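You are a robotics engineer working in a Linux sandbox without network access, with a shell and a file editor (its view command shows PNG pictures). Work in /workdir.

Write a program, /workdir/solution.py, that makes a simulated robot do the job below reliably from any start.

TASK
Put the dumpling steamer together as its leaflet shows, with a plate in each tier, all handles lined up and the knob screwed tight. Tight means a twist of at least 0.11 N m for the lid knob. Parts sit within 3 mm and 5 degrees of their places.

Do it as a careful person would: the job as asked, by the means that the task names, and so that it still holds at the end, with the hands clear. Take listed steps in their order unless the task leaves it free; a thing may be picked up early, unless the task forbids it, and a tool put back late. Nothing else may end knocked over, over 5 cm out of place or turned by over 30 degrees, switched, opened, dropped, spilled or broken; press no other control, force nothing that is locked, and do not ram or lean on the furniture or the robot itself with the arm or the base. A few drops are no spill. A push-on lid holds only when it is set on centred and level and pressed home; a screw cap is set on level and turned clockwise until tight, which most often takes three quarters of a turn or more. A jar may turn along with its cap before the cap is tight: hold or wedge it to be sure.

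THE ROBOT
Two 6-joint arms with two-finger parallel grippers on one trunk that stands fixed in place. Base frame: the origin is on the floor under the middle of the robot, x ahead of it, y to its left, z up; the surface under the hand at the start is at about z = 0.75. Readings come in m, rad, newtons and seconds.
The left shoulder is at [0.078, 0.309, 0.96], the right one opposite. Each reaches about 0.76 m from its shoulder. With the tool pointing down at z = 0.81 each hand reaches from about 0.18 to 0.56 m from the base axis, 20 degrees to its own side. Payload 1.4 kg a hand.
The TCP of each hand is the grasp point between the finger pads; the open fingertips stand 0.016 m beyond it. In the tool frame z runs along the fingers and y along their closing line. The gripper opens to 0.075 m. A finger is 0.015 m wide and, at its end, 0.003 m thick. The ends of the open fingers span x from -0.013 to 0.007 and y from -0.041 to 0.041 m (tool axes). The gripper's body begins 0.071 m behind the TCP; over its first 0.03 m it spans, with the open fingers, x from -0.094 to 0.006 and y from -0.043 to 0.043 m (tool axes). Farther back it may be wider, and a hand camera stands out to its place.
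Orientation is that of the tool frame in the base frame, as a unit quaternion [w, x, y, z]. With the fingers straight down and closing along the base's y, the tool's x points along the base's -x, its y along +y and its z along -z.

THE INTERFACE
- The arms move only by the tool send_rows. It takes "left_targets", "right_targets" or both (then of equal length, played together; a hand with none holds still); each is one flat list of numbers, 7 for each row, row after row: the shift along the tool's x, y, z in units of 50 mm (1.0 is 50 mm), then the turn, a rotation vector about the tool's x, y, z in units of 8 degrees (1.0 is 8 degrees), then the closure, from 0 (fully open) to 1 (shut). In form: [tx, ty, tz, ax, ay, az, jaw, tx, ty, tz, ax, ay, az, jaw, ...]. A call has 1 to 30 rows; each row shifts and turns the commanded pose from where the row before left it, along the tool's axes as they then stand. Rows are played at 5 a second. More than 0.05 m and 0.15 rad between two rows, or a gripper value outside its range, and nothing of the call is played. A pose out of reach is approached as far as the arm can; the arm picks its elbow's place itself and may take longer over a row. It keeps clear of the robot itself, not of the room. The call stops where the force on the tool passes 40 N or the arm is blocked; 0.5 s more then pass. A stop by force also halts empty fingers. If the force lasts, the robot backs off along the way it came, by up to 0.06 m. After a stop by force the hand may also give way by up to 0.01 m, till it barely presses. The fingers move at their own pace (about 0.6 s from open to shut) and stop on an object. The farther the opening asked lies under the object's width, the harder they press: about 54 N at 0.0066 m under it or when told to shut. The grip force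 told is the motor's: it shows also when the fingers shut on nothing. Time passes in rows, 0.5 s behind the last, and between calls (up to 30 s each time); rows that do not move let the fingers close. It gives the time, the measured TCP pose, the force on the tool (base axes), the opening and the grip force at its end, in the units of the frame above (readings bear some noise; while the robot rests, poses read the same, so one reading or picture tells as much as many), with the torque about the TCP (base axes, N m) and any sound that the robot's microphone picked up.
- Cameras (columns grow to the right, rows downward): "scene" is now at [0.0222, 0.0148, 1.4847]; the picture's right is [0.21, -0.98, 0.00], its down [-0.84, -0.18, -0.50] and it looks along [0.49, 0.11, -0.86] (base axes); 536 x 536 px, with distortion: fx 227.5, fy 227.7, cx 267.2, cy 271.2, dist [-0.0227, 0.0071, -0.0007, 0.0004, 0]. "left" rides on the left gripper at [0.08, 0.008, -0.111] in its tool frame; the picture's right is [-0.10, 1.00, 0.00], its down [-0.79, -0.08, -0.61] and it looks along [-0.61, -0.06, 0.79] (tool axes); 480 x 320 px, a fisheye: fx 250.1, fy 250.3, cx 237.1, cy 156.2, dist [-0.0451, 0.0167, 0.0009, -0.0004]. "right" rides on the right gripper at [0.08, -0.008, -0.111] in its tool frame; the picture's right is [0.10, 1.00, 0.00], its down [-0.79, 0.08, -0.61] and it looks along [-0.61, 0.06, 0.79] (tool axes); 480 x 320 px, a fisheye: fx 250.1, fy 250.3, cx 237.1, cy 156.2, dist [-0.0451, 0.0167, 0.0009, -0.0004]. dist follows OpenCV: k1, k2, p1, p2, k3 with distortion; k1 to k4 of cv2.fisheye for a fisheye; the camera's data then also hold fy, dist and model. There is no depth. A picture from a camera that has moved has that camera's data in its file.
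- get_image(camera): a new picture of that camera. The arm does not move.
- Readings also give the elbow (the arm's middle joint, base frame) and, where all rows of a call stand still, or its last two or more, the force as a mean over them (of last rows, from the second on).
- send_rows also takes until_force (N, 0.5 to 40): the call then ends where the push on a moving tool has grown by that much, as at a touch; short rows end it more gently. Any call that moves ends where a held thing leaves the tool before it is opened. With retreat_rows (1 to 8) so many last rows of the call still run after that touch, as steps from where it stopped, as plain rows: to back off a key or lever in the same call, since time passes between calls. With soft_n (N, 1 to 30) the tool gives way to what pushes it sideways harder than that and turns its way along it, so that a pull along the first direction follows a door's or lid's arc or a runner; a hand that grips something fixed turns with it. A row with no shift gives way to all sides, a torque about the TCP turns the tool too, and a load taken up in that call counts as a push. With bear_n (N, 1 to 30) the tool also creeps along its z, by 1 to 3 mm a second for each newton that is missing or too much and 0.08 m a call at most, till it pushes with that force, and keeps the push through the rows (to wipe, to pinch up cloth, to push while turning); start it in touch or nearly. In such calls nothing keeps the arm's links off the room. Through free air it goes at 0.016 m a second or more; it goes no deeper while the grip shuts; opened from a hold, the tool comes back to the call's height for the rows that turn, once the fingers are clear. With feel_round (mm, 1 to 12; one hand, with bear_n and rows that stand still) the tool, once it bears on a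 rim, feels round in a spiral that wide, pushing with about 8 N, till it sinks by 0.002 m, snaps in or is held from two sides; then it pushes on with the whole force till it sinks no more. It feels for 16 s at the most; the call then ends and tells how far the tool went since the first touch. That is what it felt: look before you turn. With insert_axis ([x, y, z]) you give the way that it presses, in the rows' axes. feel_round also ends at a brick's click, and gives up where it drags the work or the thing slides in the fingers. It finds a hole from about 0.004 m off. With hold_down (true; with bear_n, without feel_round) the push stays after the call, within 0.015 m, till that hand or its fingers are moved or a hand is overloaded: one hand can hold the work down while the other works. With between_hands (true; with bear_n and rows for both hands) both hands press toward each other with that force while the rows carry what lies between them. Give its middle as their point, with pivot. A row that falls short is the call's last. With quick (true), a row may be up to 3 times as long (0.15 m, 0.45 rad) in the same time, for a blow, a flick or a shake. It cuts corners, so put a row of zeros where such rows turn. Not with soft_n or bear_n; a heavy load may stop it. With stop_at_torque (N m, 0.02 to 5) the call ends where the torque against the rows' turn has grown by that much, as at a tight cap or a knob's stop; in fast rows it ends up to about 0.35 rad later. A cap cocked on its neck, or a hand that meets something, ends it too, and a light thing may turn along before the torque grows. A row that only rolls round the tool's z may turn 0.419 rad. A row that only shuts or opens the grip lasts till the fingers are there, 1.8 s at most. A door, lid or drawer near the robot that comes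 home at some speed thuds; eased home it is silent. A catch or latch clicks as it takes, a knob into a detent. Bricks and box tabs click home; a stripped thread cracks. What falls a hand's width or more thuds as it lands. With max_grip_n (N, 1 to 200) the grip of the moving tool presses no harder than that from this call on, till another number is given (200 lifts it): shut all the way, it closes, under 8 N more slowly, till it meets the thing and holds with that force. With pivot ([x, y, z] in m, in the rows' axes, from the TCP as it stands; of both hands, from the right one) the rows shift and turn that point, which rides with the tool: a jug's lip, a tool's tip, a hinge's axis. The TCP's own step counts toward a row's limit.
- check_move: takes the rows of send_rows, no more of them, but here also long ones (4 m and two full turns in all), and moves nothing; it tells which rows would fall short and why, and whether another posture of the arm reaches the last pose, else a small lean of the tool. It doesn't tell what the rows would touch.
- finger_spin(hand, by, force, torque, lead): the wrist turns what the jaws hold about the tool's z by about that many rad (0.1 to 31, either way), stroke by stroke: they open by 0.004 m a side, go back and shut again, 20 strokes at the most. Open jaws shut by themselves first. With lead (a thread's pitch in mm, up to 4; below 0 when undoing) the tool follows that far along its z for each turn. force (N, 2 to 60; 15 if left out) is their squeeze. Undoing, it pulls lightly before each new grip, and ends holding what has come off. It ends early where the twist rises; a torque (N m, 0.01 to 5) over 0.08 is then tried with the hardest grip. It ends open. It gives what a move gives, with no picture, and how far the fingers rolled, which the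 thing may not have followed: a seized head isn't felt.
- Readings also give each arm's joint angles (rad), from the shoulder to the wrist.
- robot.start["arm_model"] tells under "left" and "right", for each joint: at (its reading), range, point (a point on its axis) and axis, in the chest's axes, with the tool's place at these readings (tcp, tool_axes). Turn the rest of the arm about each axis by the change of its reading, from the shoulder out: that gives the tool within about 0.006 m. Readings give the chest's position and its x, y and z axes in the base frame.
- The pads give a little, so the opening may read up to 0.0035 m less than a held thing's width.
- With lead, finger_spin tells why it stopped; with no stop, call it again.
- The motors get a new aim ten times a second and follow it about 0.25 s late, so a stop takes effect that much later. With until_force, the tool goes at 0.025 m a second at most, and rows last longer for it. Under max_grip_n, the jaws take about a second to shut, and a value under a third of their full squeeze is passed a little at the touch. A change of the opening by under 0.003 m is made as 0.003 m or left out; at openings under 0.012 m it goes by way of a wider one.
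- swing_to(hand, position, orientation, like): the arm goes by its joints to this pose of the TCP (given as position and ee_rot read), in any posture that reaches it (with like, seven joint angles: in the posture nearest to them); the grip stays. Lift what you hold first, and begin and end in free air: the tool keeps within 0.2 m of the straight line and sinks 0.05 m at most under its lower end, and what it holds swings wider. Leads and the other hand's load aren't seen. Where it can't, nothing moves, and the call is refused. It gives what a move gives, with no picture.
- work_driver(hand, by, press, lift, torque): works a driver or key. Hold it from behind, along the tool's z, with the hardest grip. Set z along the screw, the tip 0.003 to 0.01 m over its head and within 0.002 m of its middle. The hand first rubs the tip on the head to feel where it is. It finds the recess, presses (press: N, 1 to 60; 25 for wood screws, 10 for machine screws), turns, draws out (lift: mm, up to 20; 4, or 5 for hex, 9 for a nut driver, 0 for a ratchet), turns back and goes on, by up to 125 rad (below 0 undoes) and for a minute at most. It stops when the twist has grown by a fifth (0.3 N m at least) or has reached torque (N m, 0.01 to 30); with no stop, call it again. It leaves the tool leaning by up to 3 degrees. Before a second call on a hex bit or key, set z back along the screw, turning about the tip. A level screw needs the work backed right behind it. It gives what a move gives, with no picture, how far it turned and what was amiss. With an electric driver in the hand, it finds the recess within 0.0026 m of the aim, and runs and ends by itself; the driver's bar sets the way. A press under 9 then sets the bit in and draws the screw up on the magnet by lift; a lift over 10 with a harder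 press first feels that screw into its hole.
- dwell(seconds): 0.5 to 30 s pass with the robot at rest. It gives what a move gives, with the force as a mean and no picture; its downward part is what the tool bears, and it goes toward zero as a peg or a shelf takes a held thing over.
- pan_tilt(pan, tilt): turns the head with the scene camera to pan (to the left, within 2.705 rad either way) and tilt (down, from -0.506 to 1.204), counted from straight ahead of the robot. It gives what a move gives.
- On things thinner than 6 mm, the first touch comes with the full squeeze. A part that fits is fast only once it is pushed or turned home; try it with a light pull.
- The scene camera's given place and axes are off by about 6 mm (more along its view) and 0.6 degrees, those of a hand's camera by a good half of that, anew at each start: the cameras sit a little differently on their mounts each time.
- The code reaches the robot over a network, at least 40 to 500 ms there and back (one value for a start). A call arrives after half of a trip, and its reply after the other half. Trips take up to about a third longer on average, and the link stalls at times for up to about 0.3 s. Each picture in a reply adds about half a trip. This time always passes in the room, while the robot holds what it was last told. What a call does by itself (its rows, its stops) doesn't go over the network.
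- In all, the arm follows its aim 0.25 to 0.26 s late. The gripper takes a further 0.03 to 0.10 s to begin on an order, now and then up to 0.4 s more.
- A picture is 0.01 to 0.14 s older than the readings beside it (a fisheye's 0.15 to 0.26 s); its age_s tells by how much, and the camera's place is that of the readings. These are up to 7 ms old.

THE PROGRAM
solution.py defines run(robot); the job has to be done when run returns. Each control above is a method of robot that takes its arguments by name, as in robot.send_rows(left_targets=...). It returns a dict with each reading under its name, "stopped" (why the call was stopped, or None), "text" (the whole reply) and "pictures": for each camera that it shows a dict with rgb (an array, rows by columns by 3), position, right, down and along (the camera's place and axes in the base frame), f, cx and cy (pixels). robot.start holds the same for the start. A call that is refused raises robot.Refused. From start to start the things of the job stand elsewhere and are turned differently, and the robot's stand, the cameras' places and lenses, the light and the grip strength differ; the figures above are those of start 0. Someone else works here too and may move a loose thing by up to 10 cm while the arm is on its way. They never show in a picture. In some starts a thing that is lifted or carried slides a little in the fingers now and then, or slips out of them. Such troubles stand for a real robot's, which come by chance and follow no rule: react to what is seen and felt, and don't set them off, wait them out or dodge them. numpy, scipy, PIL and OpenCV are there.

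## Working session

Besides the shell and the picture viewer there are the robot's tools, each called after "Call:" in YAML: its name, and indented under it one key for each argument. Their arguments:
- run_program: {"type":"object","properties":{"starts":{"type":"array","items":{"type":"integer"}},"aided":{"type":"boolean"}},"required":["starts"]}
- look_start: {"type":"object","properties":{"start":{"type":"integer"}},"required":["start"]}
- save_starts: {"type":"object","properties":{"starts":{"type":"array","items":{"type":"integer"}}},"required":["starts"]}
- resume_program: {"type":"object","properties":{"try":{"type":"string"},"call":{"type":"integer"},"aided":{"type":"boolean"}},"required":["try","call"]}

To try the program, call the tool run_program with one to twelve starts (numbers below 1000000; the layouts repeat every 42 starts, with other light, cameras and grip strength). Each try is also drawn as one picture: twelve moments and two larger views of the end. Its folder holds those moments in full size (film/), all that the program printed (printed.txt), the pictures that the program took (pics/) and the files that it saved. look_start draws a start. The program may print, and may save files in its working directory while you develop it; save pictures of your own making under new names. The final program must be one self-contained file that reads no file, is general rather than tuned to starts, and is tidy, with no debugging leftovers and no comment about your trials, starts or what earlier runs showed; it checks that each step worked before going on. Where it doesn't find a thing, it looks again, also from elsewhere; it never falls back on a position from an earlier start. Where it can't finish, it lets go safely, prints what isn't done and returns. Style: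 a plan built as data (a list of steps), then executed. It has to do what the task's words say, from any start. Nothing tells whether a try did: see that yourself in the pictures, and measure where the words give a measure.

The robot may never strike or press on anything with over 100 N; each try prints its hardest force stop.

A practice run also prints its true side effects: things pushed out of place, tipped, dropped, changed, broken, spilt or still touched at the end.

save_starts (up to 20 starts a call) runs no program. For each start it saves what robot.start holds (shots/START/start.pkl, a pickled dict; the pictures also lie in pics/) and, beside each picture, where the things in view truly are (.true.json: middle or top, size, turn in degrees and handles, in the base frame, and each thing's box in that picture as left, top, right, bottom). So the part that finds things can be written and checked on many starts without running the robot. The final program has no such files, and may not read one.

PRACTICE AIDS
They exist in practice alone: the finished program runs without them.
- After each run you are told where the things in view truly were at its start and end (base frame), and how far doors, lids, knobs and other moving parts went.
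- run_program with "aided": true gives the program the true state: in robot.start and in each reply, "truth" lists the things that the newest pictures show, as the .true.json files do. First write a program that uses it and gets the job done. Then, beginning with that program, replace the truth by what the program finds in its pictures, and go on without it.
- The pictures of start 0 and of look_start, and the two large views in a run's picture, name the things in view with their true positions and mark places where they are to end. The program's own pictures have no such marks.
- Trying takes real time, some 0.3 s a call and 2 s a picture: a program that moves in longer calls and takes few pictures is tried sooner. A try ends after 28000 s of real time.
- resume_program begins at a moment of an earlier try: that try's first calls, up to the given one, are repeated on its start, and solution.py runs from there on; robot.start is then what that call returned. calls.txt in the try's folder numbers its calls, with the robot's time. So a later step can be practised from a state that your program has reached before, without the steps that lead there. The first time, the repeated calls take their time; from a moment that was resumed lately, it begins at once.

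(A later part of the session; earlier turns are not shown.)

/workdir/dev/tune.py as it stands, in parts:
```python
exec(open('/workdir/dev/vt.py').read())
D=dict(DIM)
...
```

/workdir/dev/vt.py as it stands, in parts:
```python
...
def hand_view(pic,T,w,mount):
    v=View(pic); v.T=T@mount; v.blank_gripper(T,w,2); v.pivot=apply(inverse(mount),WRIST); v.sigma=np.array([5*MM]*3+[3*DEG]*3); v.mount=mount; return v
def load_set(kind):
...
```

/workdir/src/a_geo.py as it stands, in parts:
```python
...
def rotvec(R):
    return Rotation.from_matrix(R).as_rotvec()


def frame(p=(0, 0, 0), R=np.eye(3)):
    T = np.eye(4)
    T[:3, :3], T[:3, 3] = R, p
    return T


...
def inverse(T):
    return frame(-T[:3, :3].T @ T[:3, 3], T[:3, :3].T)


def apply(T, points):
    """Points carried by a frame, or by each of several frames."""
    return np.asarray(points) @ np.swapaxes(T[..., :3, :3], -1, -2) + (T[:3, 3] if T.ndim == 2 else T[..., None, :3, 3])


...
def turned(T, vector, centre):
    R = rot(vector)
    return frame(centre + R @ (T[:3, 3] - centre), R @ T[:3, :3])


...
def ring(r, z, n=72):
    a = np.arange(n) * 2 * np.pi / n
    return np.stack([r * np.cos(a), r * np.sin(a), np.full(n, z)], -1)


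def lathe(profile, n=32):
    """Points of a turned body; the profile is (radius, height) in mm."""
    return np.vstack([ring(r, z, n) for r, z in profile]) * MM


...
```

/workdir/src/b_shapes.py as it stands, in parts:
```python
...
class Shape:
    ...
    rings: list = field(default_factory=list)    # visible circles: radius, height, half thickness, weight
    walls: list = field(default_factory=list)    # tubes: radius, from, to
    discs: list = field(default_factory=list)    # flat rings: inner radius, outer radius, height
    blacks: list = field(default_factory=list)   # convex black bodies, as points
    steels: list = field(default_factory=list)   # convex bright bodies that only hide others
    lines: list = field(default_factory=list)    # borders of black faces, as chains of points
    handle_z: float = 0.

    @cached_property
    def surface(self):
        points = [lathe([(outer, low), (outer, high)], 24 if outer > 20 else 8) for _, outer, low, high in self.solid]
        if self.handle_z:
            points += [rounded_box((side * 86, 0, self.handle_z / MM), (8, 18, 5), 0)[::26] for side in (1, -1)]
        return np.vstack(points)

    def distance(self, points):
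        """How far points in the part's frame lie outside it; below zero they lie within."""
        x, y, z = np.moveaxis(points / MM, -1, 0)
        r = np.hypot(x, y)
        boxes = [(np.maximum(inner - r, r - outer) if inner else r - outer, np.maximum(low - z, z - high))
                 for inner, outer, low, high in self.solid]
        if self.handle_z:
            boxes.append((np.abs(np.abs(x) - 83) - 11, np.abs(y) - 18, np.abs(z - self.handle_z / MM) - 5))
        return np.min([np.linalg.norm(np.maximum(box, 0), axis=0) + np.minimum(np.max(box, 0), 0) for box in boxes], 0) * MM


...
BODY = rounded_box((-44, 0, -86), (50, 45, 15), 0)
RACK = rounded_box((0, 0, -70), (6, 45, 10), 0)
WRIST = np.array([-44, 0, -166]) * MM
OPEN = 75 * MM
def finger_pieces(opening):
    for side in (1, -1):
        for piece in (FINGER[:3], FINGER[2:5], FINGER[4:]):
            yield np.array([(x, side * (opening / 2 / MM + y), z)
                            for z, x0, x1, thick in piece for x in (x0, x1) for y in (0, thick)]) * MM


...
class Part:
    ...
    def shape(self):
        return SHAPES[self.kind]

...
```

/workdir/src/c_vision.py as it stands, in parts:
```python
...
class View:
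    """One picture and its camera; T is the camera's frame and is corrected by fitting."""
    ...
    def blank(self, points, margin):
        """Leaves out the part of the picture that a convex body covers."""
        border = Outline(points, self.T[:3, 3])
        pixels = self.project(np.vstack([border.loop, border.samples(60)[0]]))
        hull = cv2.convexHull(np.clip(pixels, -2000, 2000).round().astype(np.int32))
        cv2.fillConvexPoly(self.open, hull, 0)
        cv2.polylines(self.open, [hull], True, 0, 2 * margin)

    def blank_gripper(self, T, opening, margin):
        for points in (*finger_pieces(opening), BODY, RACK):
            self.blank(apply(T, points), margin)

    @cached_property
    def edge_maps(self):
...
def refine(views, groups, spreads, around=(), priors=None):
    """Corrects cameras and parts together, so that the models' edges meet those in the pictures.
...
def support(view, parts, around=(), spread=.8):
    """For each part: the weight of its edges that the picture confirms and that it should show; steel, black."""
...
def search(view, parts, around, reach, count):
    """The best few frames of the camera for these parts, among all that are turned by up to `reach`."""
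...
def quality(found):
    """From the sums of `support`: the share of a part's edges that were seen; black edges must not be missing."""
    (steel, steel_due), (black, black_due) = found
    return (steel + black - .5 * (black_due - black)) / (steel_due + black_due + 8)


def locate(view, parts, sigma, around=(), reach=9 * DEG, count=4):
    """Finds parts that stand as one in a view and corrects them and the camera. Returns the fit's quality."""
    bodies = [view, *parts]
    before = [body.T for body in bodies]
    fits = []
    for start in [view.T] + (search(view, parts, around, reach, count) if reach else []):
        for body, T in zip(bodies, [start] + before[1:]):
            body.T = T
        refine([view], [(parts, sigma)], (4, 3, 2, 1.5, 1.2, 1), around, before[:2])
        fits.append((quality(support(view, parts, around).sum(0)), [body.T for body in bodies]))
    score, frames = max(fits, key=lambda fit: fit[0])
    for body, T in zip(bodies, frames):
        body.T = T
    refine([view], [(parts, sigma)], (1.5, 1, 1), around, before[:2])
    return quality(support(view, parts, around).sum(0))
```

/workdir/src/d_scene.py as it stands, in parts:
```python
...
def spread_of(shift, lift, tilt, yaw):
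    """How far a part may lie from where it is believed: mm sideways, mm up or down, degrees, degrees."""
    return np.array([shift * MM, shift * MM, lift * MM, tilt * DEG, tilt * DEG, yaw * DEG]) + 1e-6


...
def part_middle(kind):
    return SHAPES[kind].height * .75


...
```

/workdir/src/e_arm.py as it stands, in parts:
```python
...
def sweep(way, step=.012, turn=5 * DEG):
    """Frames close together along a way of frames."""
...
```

View /tmp/b.png

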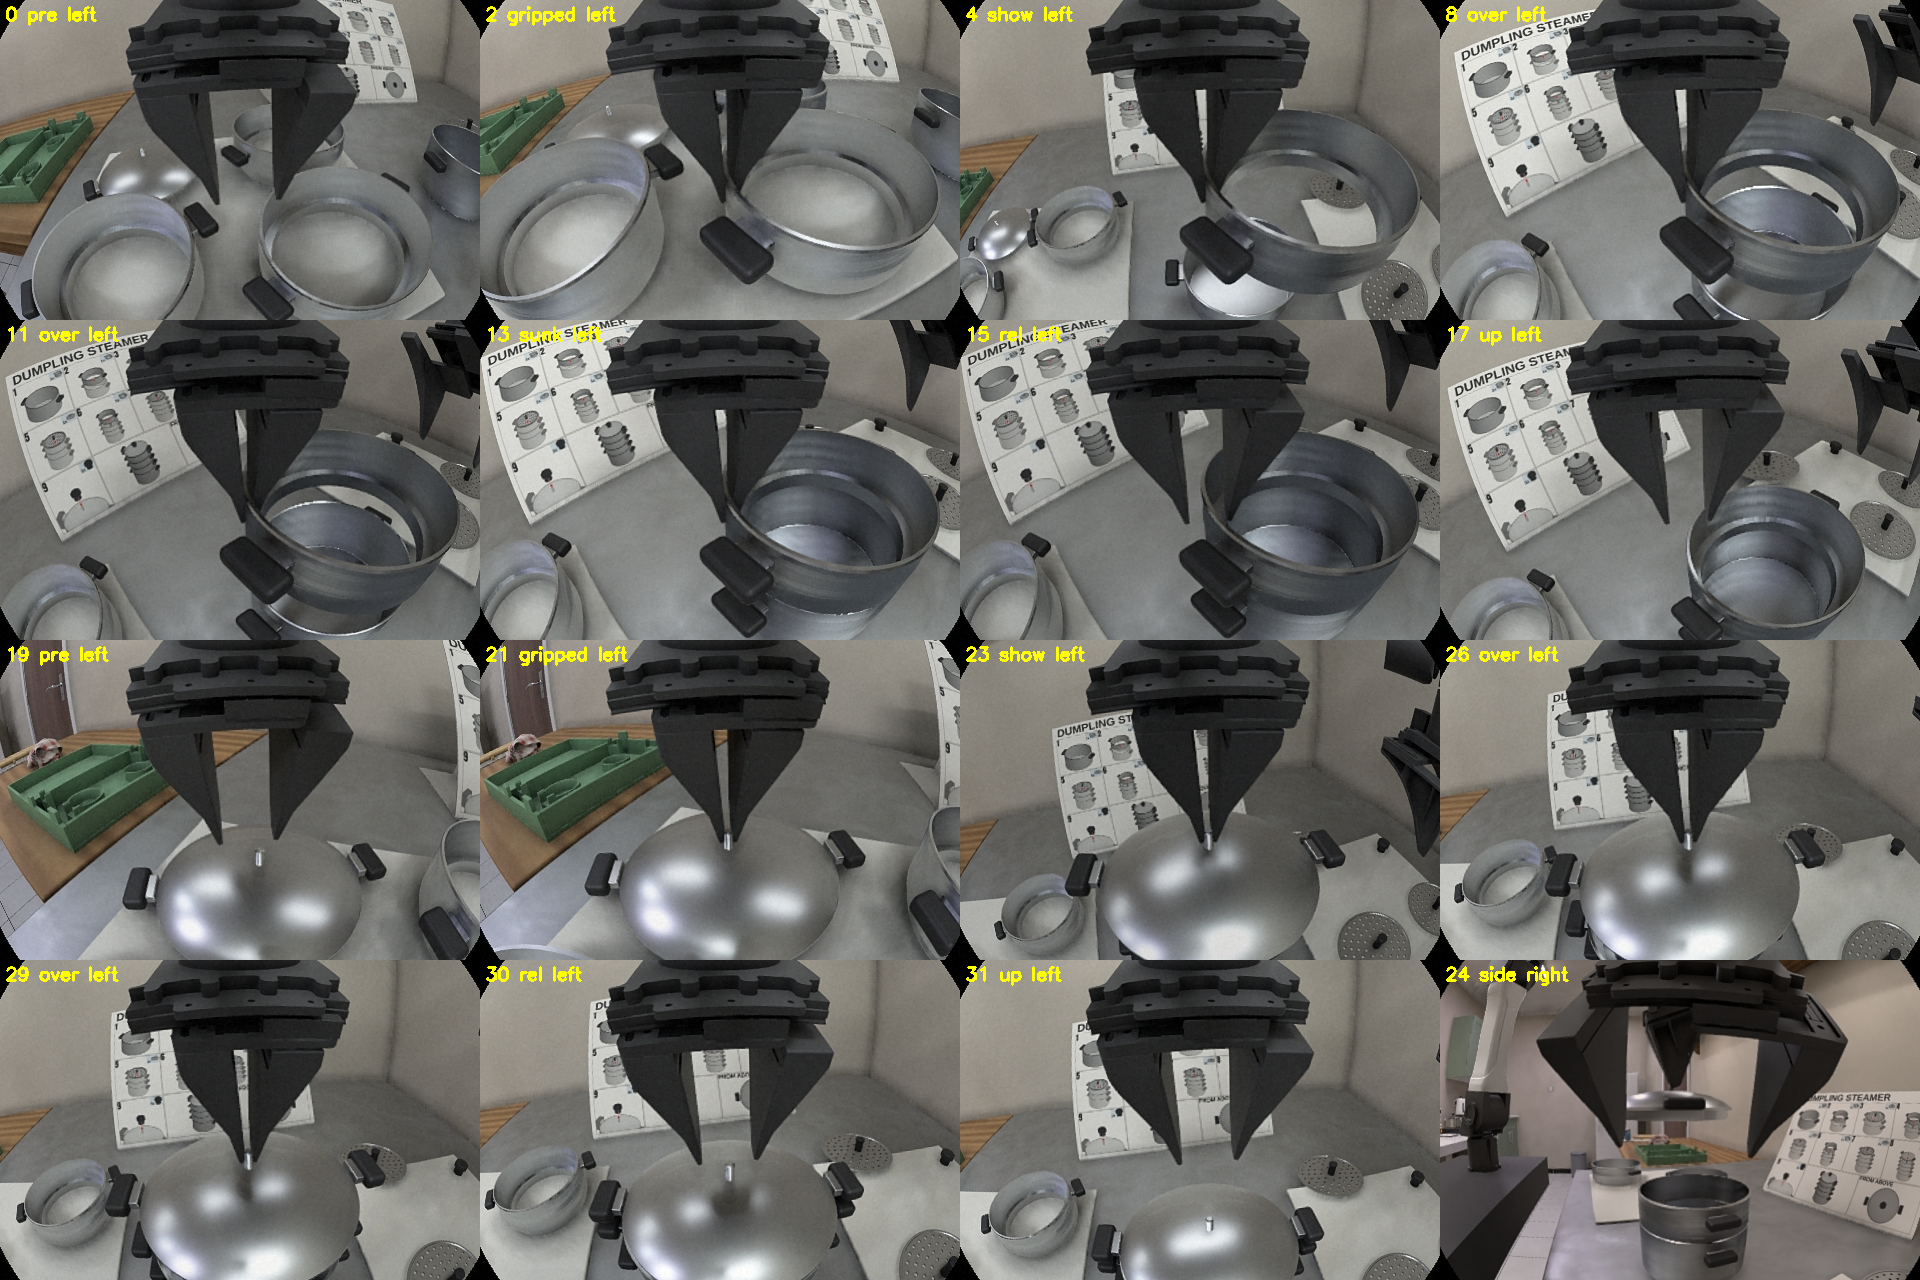

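View /tmp/a.png

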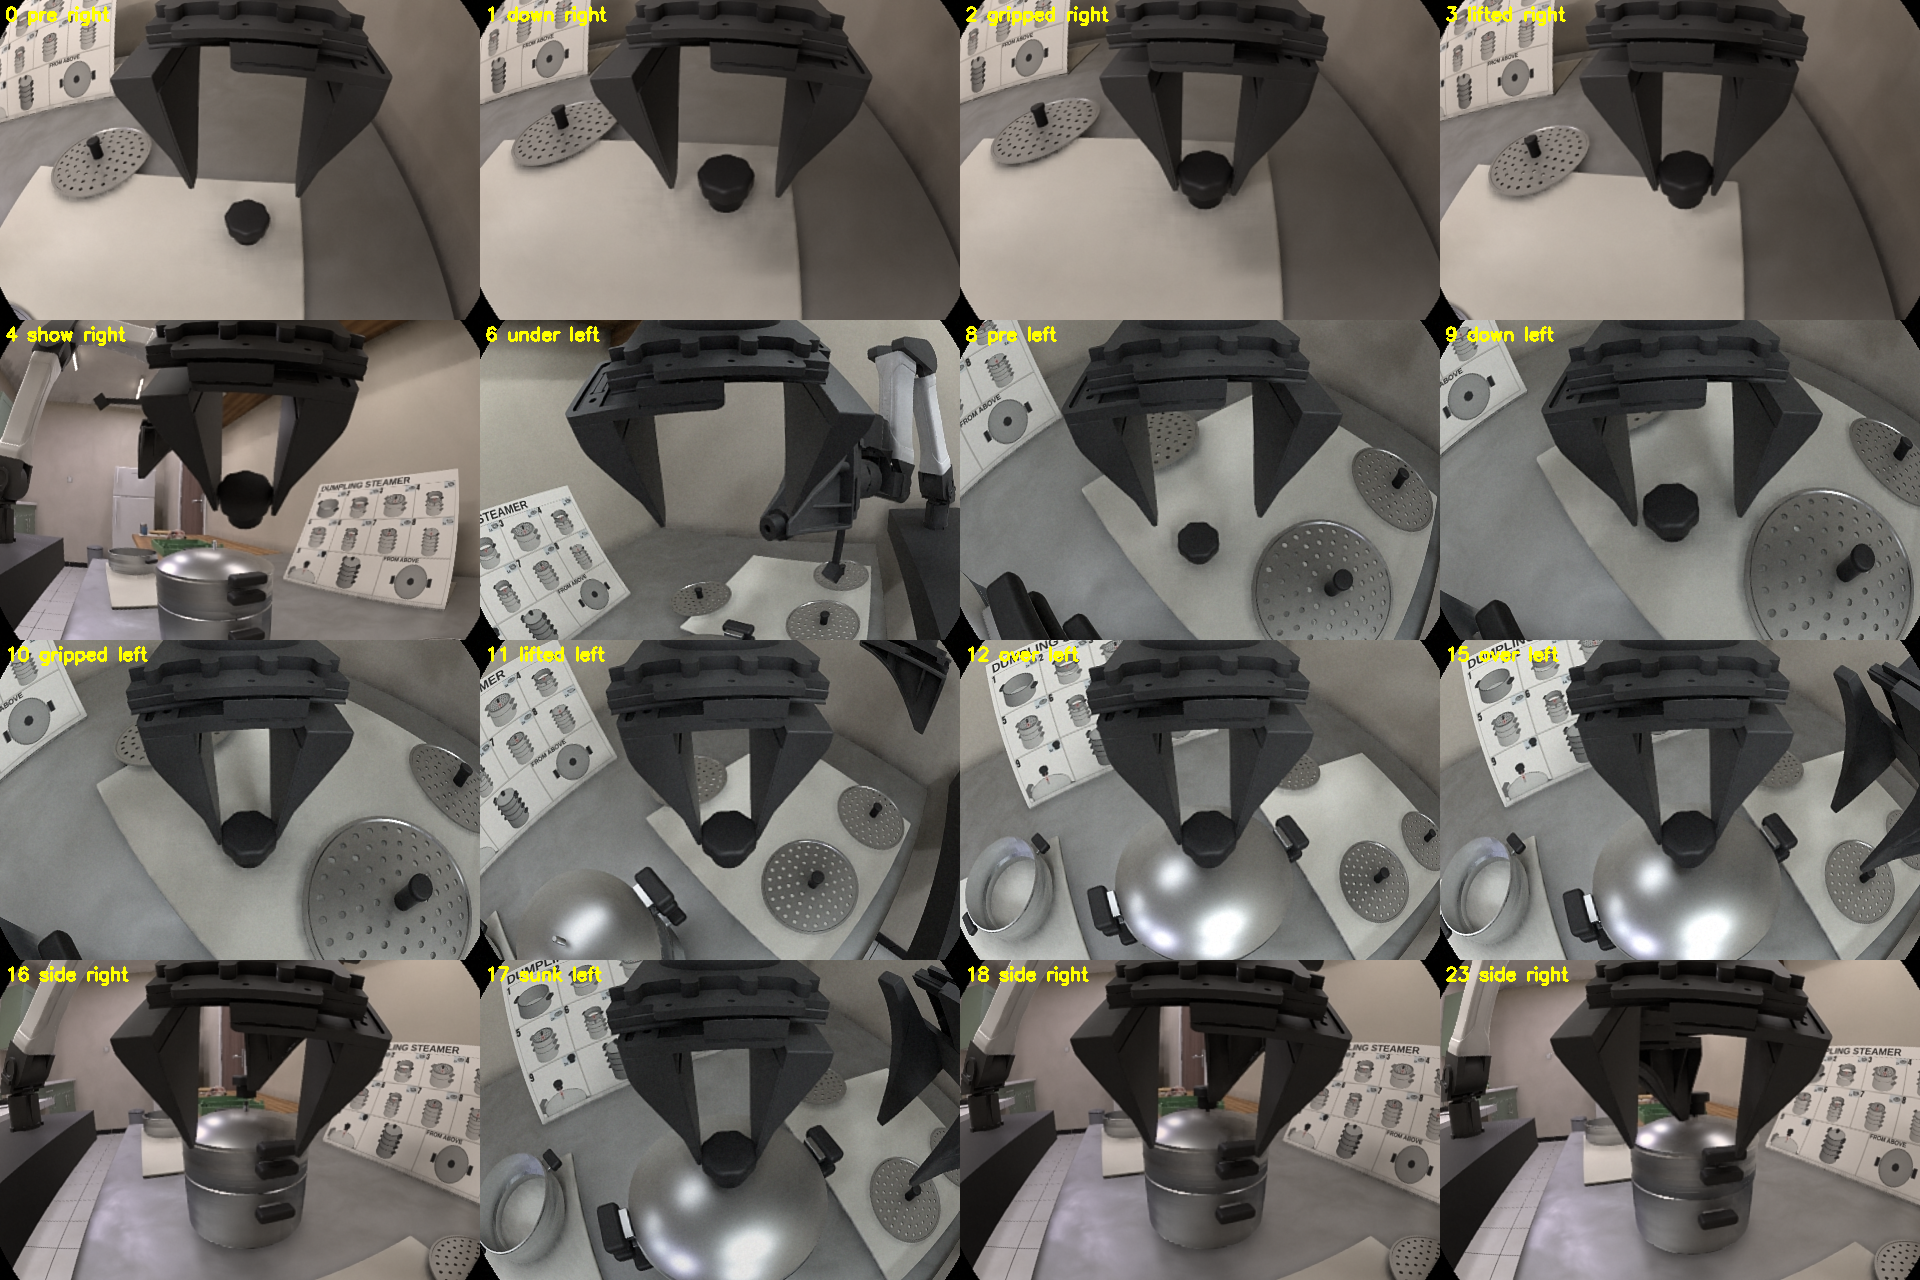

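```bash
cd /workdir; python - <<'E'
import re
s=open('src/b_shapes.py').read()
s=s.replace('''    def distance(self, points):
''','''    @cached_property
    def pieces(self):
        """Convex bodies that together cover the part."""
        bodies = self.blacks + self.steels
        for inner, outer, low, high in self.solid:
            corners = lathe(itertools.product((inner, outer), (low, high)), 24).reshape(4, 24, 3)
            bodies += [corners[:, [k - 1, k]].reshape(-1, 3) for k in range(24)] if inner else [corners[2:].reshape(-1, 3)]
        return bodies

    def distance(self, points):
''')
open('src/b_shapes.py','w').write(s)
s=open('src/c_vision.py').read()
s=s.replace('''    def blank_gripper(self, T, opening, margin):
        for points in (*finger_pieces(opening), BODY, RACK):
            self.blank(apply(T, points), margin)

''','''    def blank_all(self, T, bodies, margin):
        for points in bodies:
            self.blank(apply(T, points), margin)
        self.__dict__.pop('edge_maps', None)

''')
old=s[s.index('def locate('):]
new='''def locate(view, parts, sigma, around=(), reach=9 * DEG, leans=()):
    """Finds parts that stand as one in a view and corrects them and the camera. Returns the fit's quality.

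    It starts from what is believed, from the best turns of the camera within reach, and from these leans of the parts."""
    bodies = [view, *parts]
    before = [body.T for body in bodies]

    def fit(frames, spreads=(4, 3, 2, 1.5, 1.2, 1)):
        for body, T in zip(bodies, frames):
            body.T = T
        refine([view], [(parts, sigma)], spreads, around, before[:2])
        return quality(support(view, parts, around).sum(0)), [body.T for body in bodies]

    starts = [view.T] + (search(view, parts, around, reach, 4) if reach else [])
    fits = sorted((fit([start] + before[1:]) for start in starts), key=lambda found: -found[0])
    for (_, (camera, *frames)), lean in itertools.product(fits[:2], leans):
        middle = apply(frames[0], UP * part_middle(parts[0].kind))
        fits.append(fit([camera] + [turned(T, lean, middle) for T in frames]))
    return fit(max(fits, key=lambda found: found[0])[1], (1.5, 1, 1))[0]
'''
s=s.replace(old,new)
open('src/c_vision.py','w').write(s)
s=open('dev/vt.py').read()
s=s.replace("v.blank_gripper(T,w,2)","v.blank_all(T,(*finger_pieces(w),BODY,RACK),2)")
open('dev/vt.py','w').write(s)
E
cat > src/f_hand.py <<'E'


# ---------------------------------------------------------------- a hand and its camera

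MOUNT = {'right': frame([.0804, -.0079, -.1106], rot([-.53357, -.48381, 1.41545]))}
MOUNT['left'] = np.diag([1., -1, 1, 1]) @ MOUNT['right'] @ np.diag([-1., 1, 1, 1])
SLOW = dict(step=4 * MM, turn=1.5 * DEG)


class Trouble(Exception):
    """Something did not work out; the step may be tried again."""


class Hand:
    """An arm with its gripper and camera. Its true tool frame T is the reading, corrected by the last look."""

    def __init__(self, robot, side, readings):
        self.robot, self.side, self.readings = robot, side, readings
        self.mount, self.bias = MOUNT[side], np.eye(4)
        self.aim, self.opening = self.read, OPEN
        self.load = self.grip = None

    def reading(self, name):
        return self.readings[f'{self.side}_{name}']

    @property
    def read(self):
        return frame(self.reading('position'), Rotation.from_quat(np.roll(self.reading('ee_rot'), -1)).as_matrix())

    @property
    def T(self):
        return self.read @ self.bias

    @property
    def width(self):
        return self.reading('gripper_width')

    def carry_load(self):
        if self.load:
            self.load.T = self.T @ inverse(self.grip)

    def play(self, steps, **options):
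        """Sends steps (frames, each relative to the one before) as rows."""
        rows = [[*D[:3, 3] / .05, *rotvec(D[:3, :3]) / (8 * DEG), 1 - self.opening / OPEN] for D in steps]
        for k in range(0, len(rows), 30):
            self.readings.update(self.robot.send_rows(**{self.side + '_targets': np.ravel(rows[k:k + 30]).tolist()}, **options))
            self.carry_load()
            if self.readings['stopped']:
                self.aim = self.read
                raise Trouble(f'the {self.side} hand {self.readings["stopped"]}')

    def move(self, way, step=.035, turn=7 * DEG, onward=False, **options):
        """Takes the tool through these frames. With `onward` it goes on from its last aim, as it must when in touch."""
        frames = sweep([self.aim if onward else self.read, *(way @ inverse(self.bias))], step, turn)
        self.aim = frames[-1]
        self.play([inverse(A) @ B for A, B in zip(frames, frames[1:])] + [np.eye(4)], **options)

    def reach(self, goal, within, tries=4):
        """Brings the tool to a frame nearby, in free air, making up for what the soft joints leave out."""
        for _ in range(tries):
            distance, angle = gap(self.T, goal)
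            if distance < within and angle < 1.5 * DEG:
                break
            self.move([goal], step=.012, turn=4 * DEG)

    def set_jaws(self, opening, force=200):
        self.opening = opening
        self.play([np.eye(4)], max_grip_n=force)

    def take(self, part, force):
        self.set_jaws(0, force)
        self.load, self.grip = part, inverse(part.T) @ self.T

    def let_go(self, opening):
        self.load = self.grip = None
        self.set_jaws(opening)

    def picture(self):
        return View(self.robot.get_image(camera=self.side)['pictures'][self.side])

    def calibrate(self):
        """Finds how the camera sits on the hand, from the open fingers in its picture."""
        view, fingers = self.picture(), [Part('fingers', np.eye(4))]
        view.T, view.sigma = self.mount, spread_of(4, 4, .4, .4)
        refine([view], [(fingers, FIXED)], (10, 8, 6, 4, 3, 2, 1.5, 1, 1))
        self.mount = view.T
        return quality(support(view, fingers)[0]) > .3

    def view(self):
        """A new picture with the hand and its load left out. It also finds how the load now sits in the fingers."""
        view = self.picture()
        view.T = self.T @ self.mount
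        view.blank_all(self.T, (*finger_pieces(self.width), BODY, RACK), 2)
        if self.load:
            self.find_load(view)
            view.blank_all(self.load.T, self.load.shape.pieces, 2)
        view.pivot, view.sigma = apply(inverse(self.mount), WRIST), spread_of(5, 5, 2.5, 2.5)
        return view

    def find_load(self, view):
        camera = view.T
        view.sigma = spread_of(.1, .1, 1, 1)
        for reach, leans in ((0, ()), (7 * DEG, ring(10 * DEG, 0, 6))):
            self.carry_load()
            score = locate(view, [self.load], spread_of(2, 2, 3, 3), (), reach, leans)
            grip, view.T = inverse(self.load.T) @ view.T @ inverse(self.mount), camera
            if score > SURE[self.load.kind]:
                break
        if score < FOUND[self.load.kind]:
            raise Trouble(f'the {self.load.kind} is not in the {self.side} hand')
        self.grip = grip
        self.carry_load()

    def trust(self, view):
        """Takes a fitted view's camera as the truth about where the hand is."""
        self.bias = inverse(self.read) @ view.T @ inverse(self.mount)
        self.carry_load()
E
python - <<'E'
import pickle
L=pickle.load(open('/workdir/runs/011_start0/log.pkl','rb'))
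for t,r in L[:12]:
    if 'pictures' in r and r['pictures']: print({k:(v if k not in('pictures','truth') else '..') for k,v in r.items()}); break
for t,r in L:
    if r.get('stopped'): print(r['text']); print(r.keys()); break
E
```

```text
{'stopped': None, 'text': 'taken', 'taken': '', 'truth': '..', 'pictures': '..'}
time_s: 600.3
left_position: [0.4196, 0.153, 0.9103]
left_ee_rot: [0.005, 0.374, 0.927, -0.006]
left_contact_force: [-5.7, 3.6, 0.1]
left_ft_torque: [-0.07, -0.05, -0.03]
left_gripper_width: 0.0302
left_grip_force: 0.5
left_joint angles: [0.422, 0.632, 0.0, 1.269, 1.23, 1.56, -0.344]
left_elbow: [0.2201, 0.2282, 1.173]
right_position: [0.3776, 0.0639, 0.879]
right_ee_rot: [0.282, -0.54, 0.768, 0.197]
right_contact_force: [-0.5, -0.3, 0.4]
right_ft_torque: [0.03, 0.0, 0.0]
right_gripper_width: 0.0413
right_grip_force: 0.1
right_joint angles: [0.789, 0.469, 0.0, 1.759, 0.257, 1.295, -0.342]
right_elbow: [0.158, -0.201, 1.1951]
left joints allow a turn about the tool's z of: [1.745, -2.443]
chest position: [-0.0001, 0.0002, 0.9601]
chest axes: [[1.0, 0.0, 0.0], [0.0, 1.0, 0.0], [0.0, 0.0, 1.0]]
head pan, tilt: [0.213, 1.044]
stopped in row 10 (left hand): the torque grew by the amount asked; the commanded pose is now the measured one
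dict_keys(['stopped', 'text', 'time_s', 'left_position', 'left_ee_rot', 'left_contact_force', 'left_ft_torque', 'left_gripper_width', 'left_grip_force', 'left_joint angles', 'left_elbow', 'right_position', 'right_ee_rot', 'right_contact_force', 'right_ft_torque', 'right_gripper_width', 'right_grip_force', 'right_joint angles', 'right_elbow', "left joints allow a turn about the tool's z of", 'chest position', 'chest axes', 'head pan, tilt', 'stopped in row 10 (left hand)', 'truth', 'pictures'])
```

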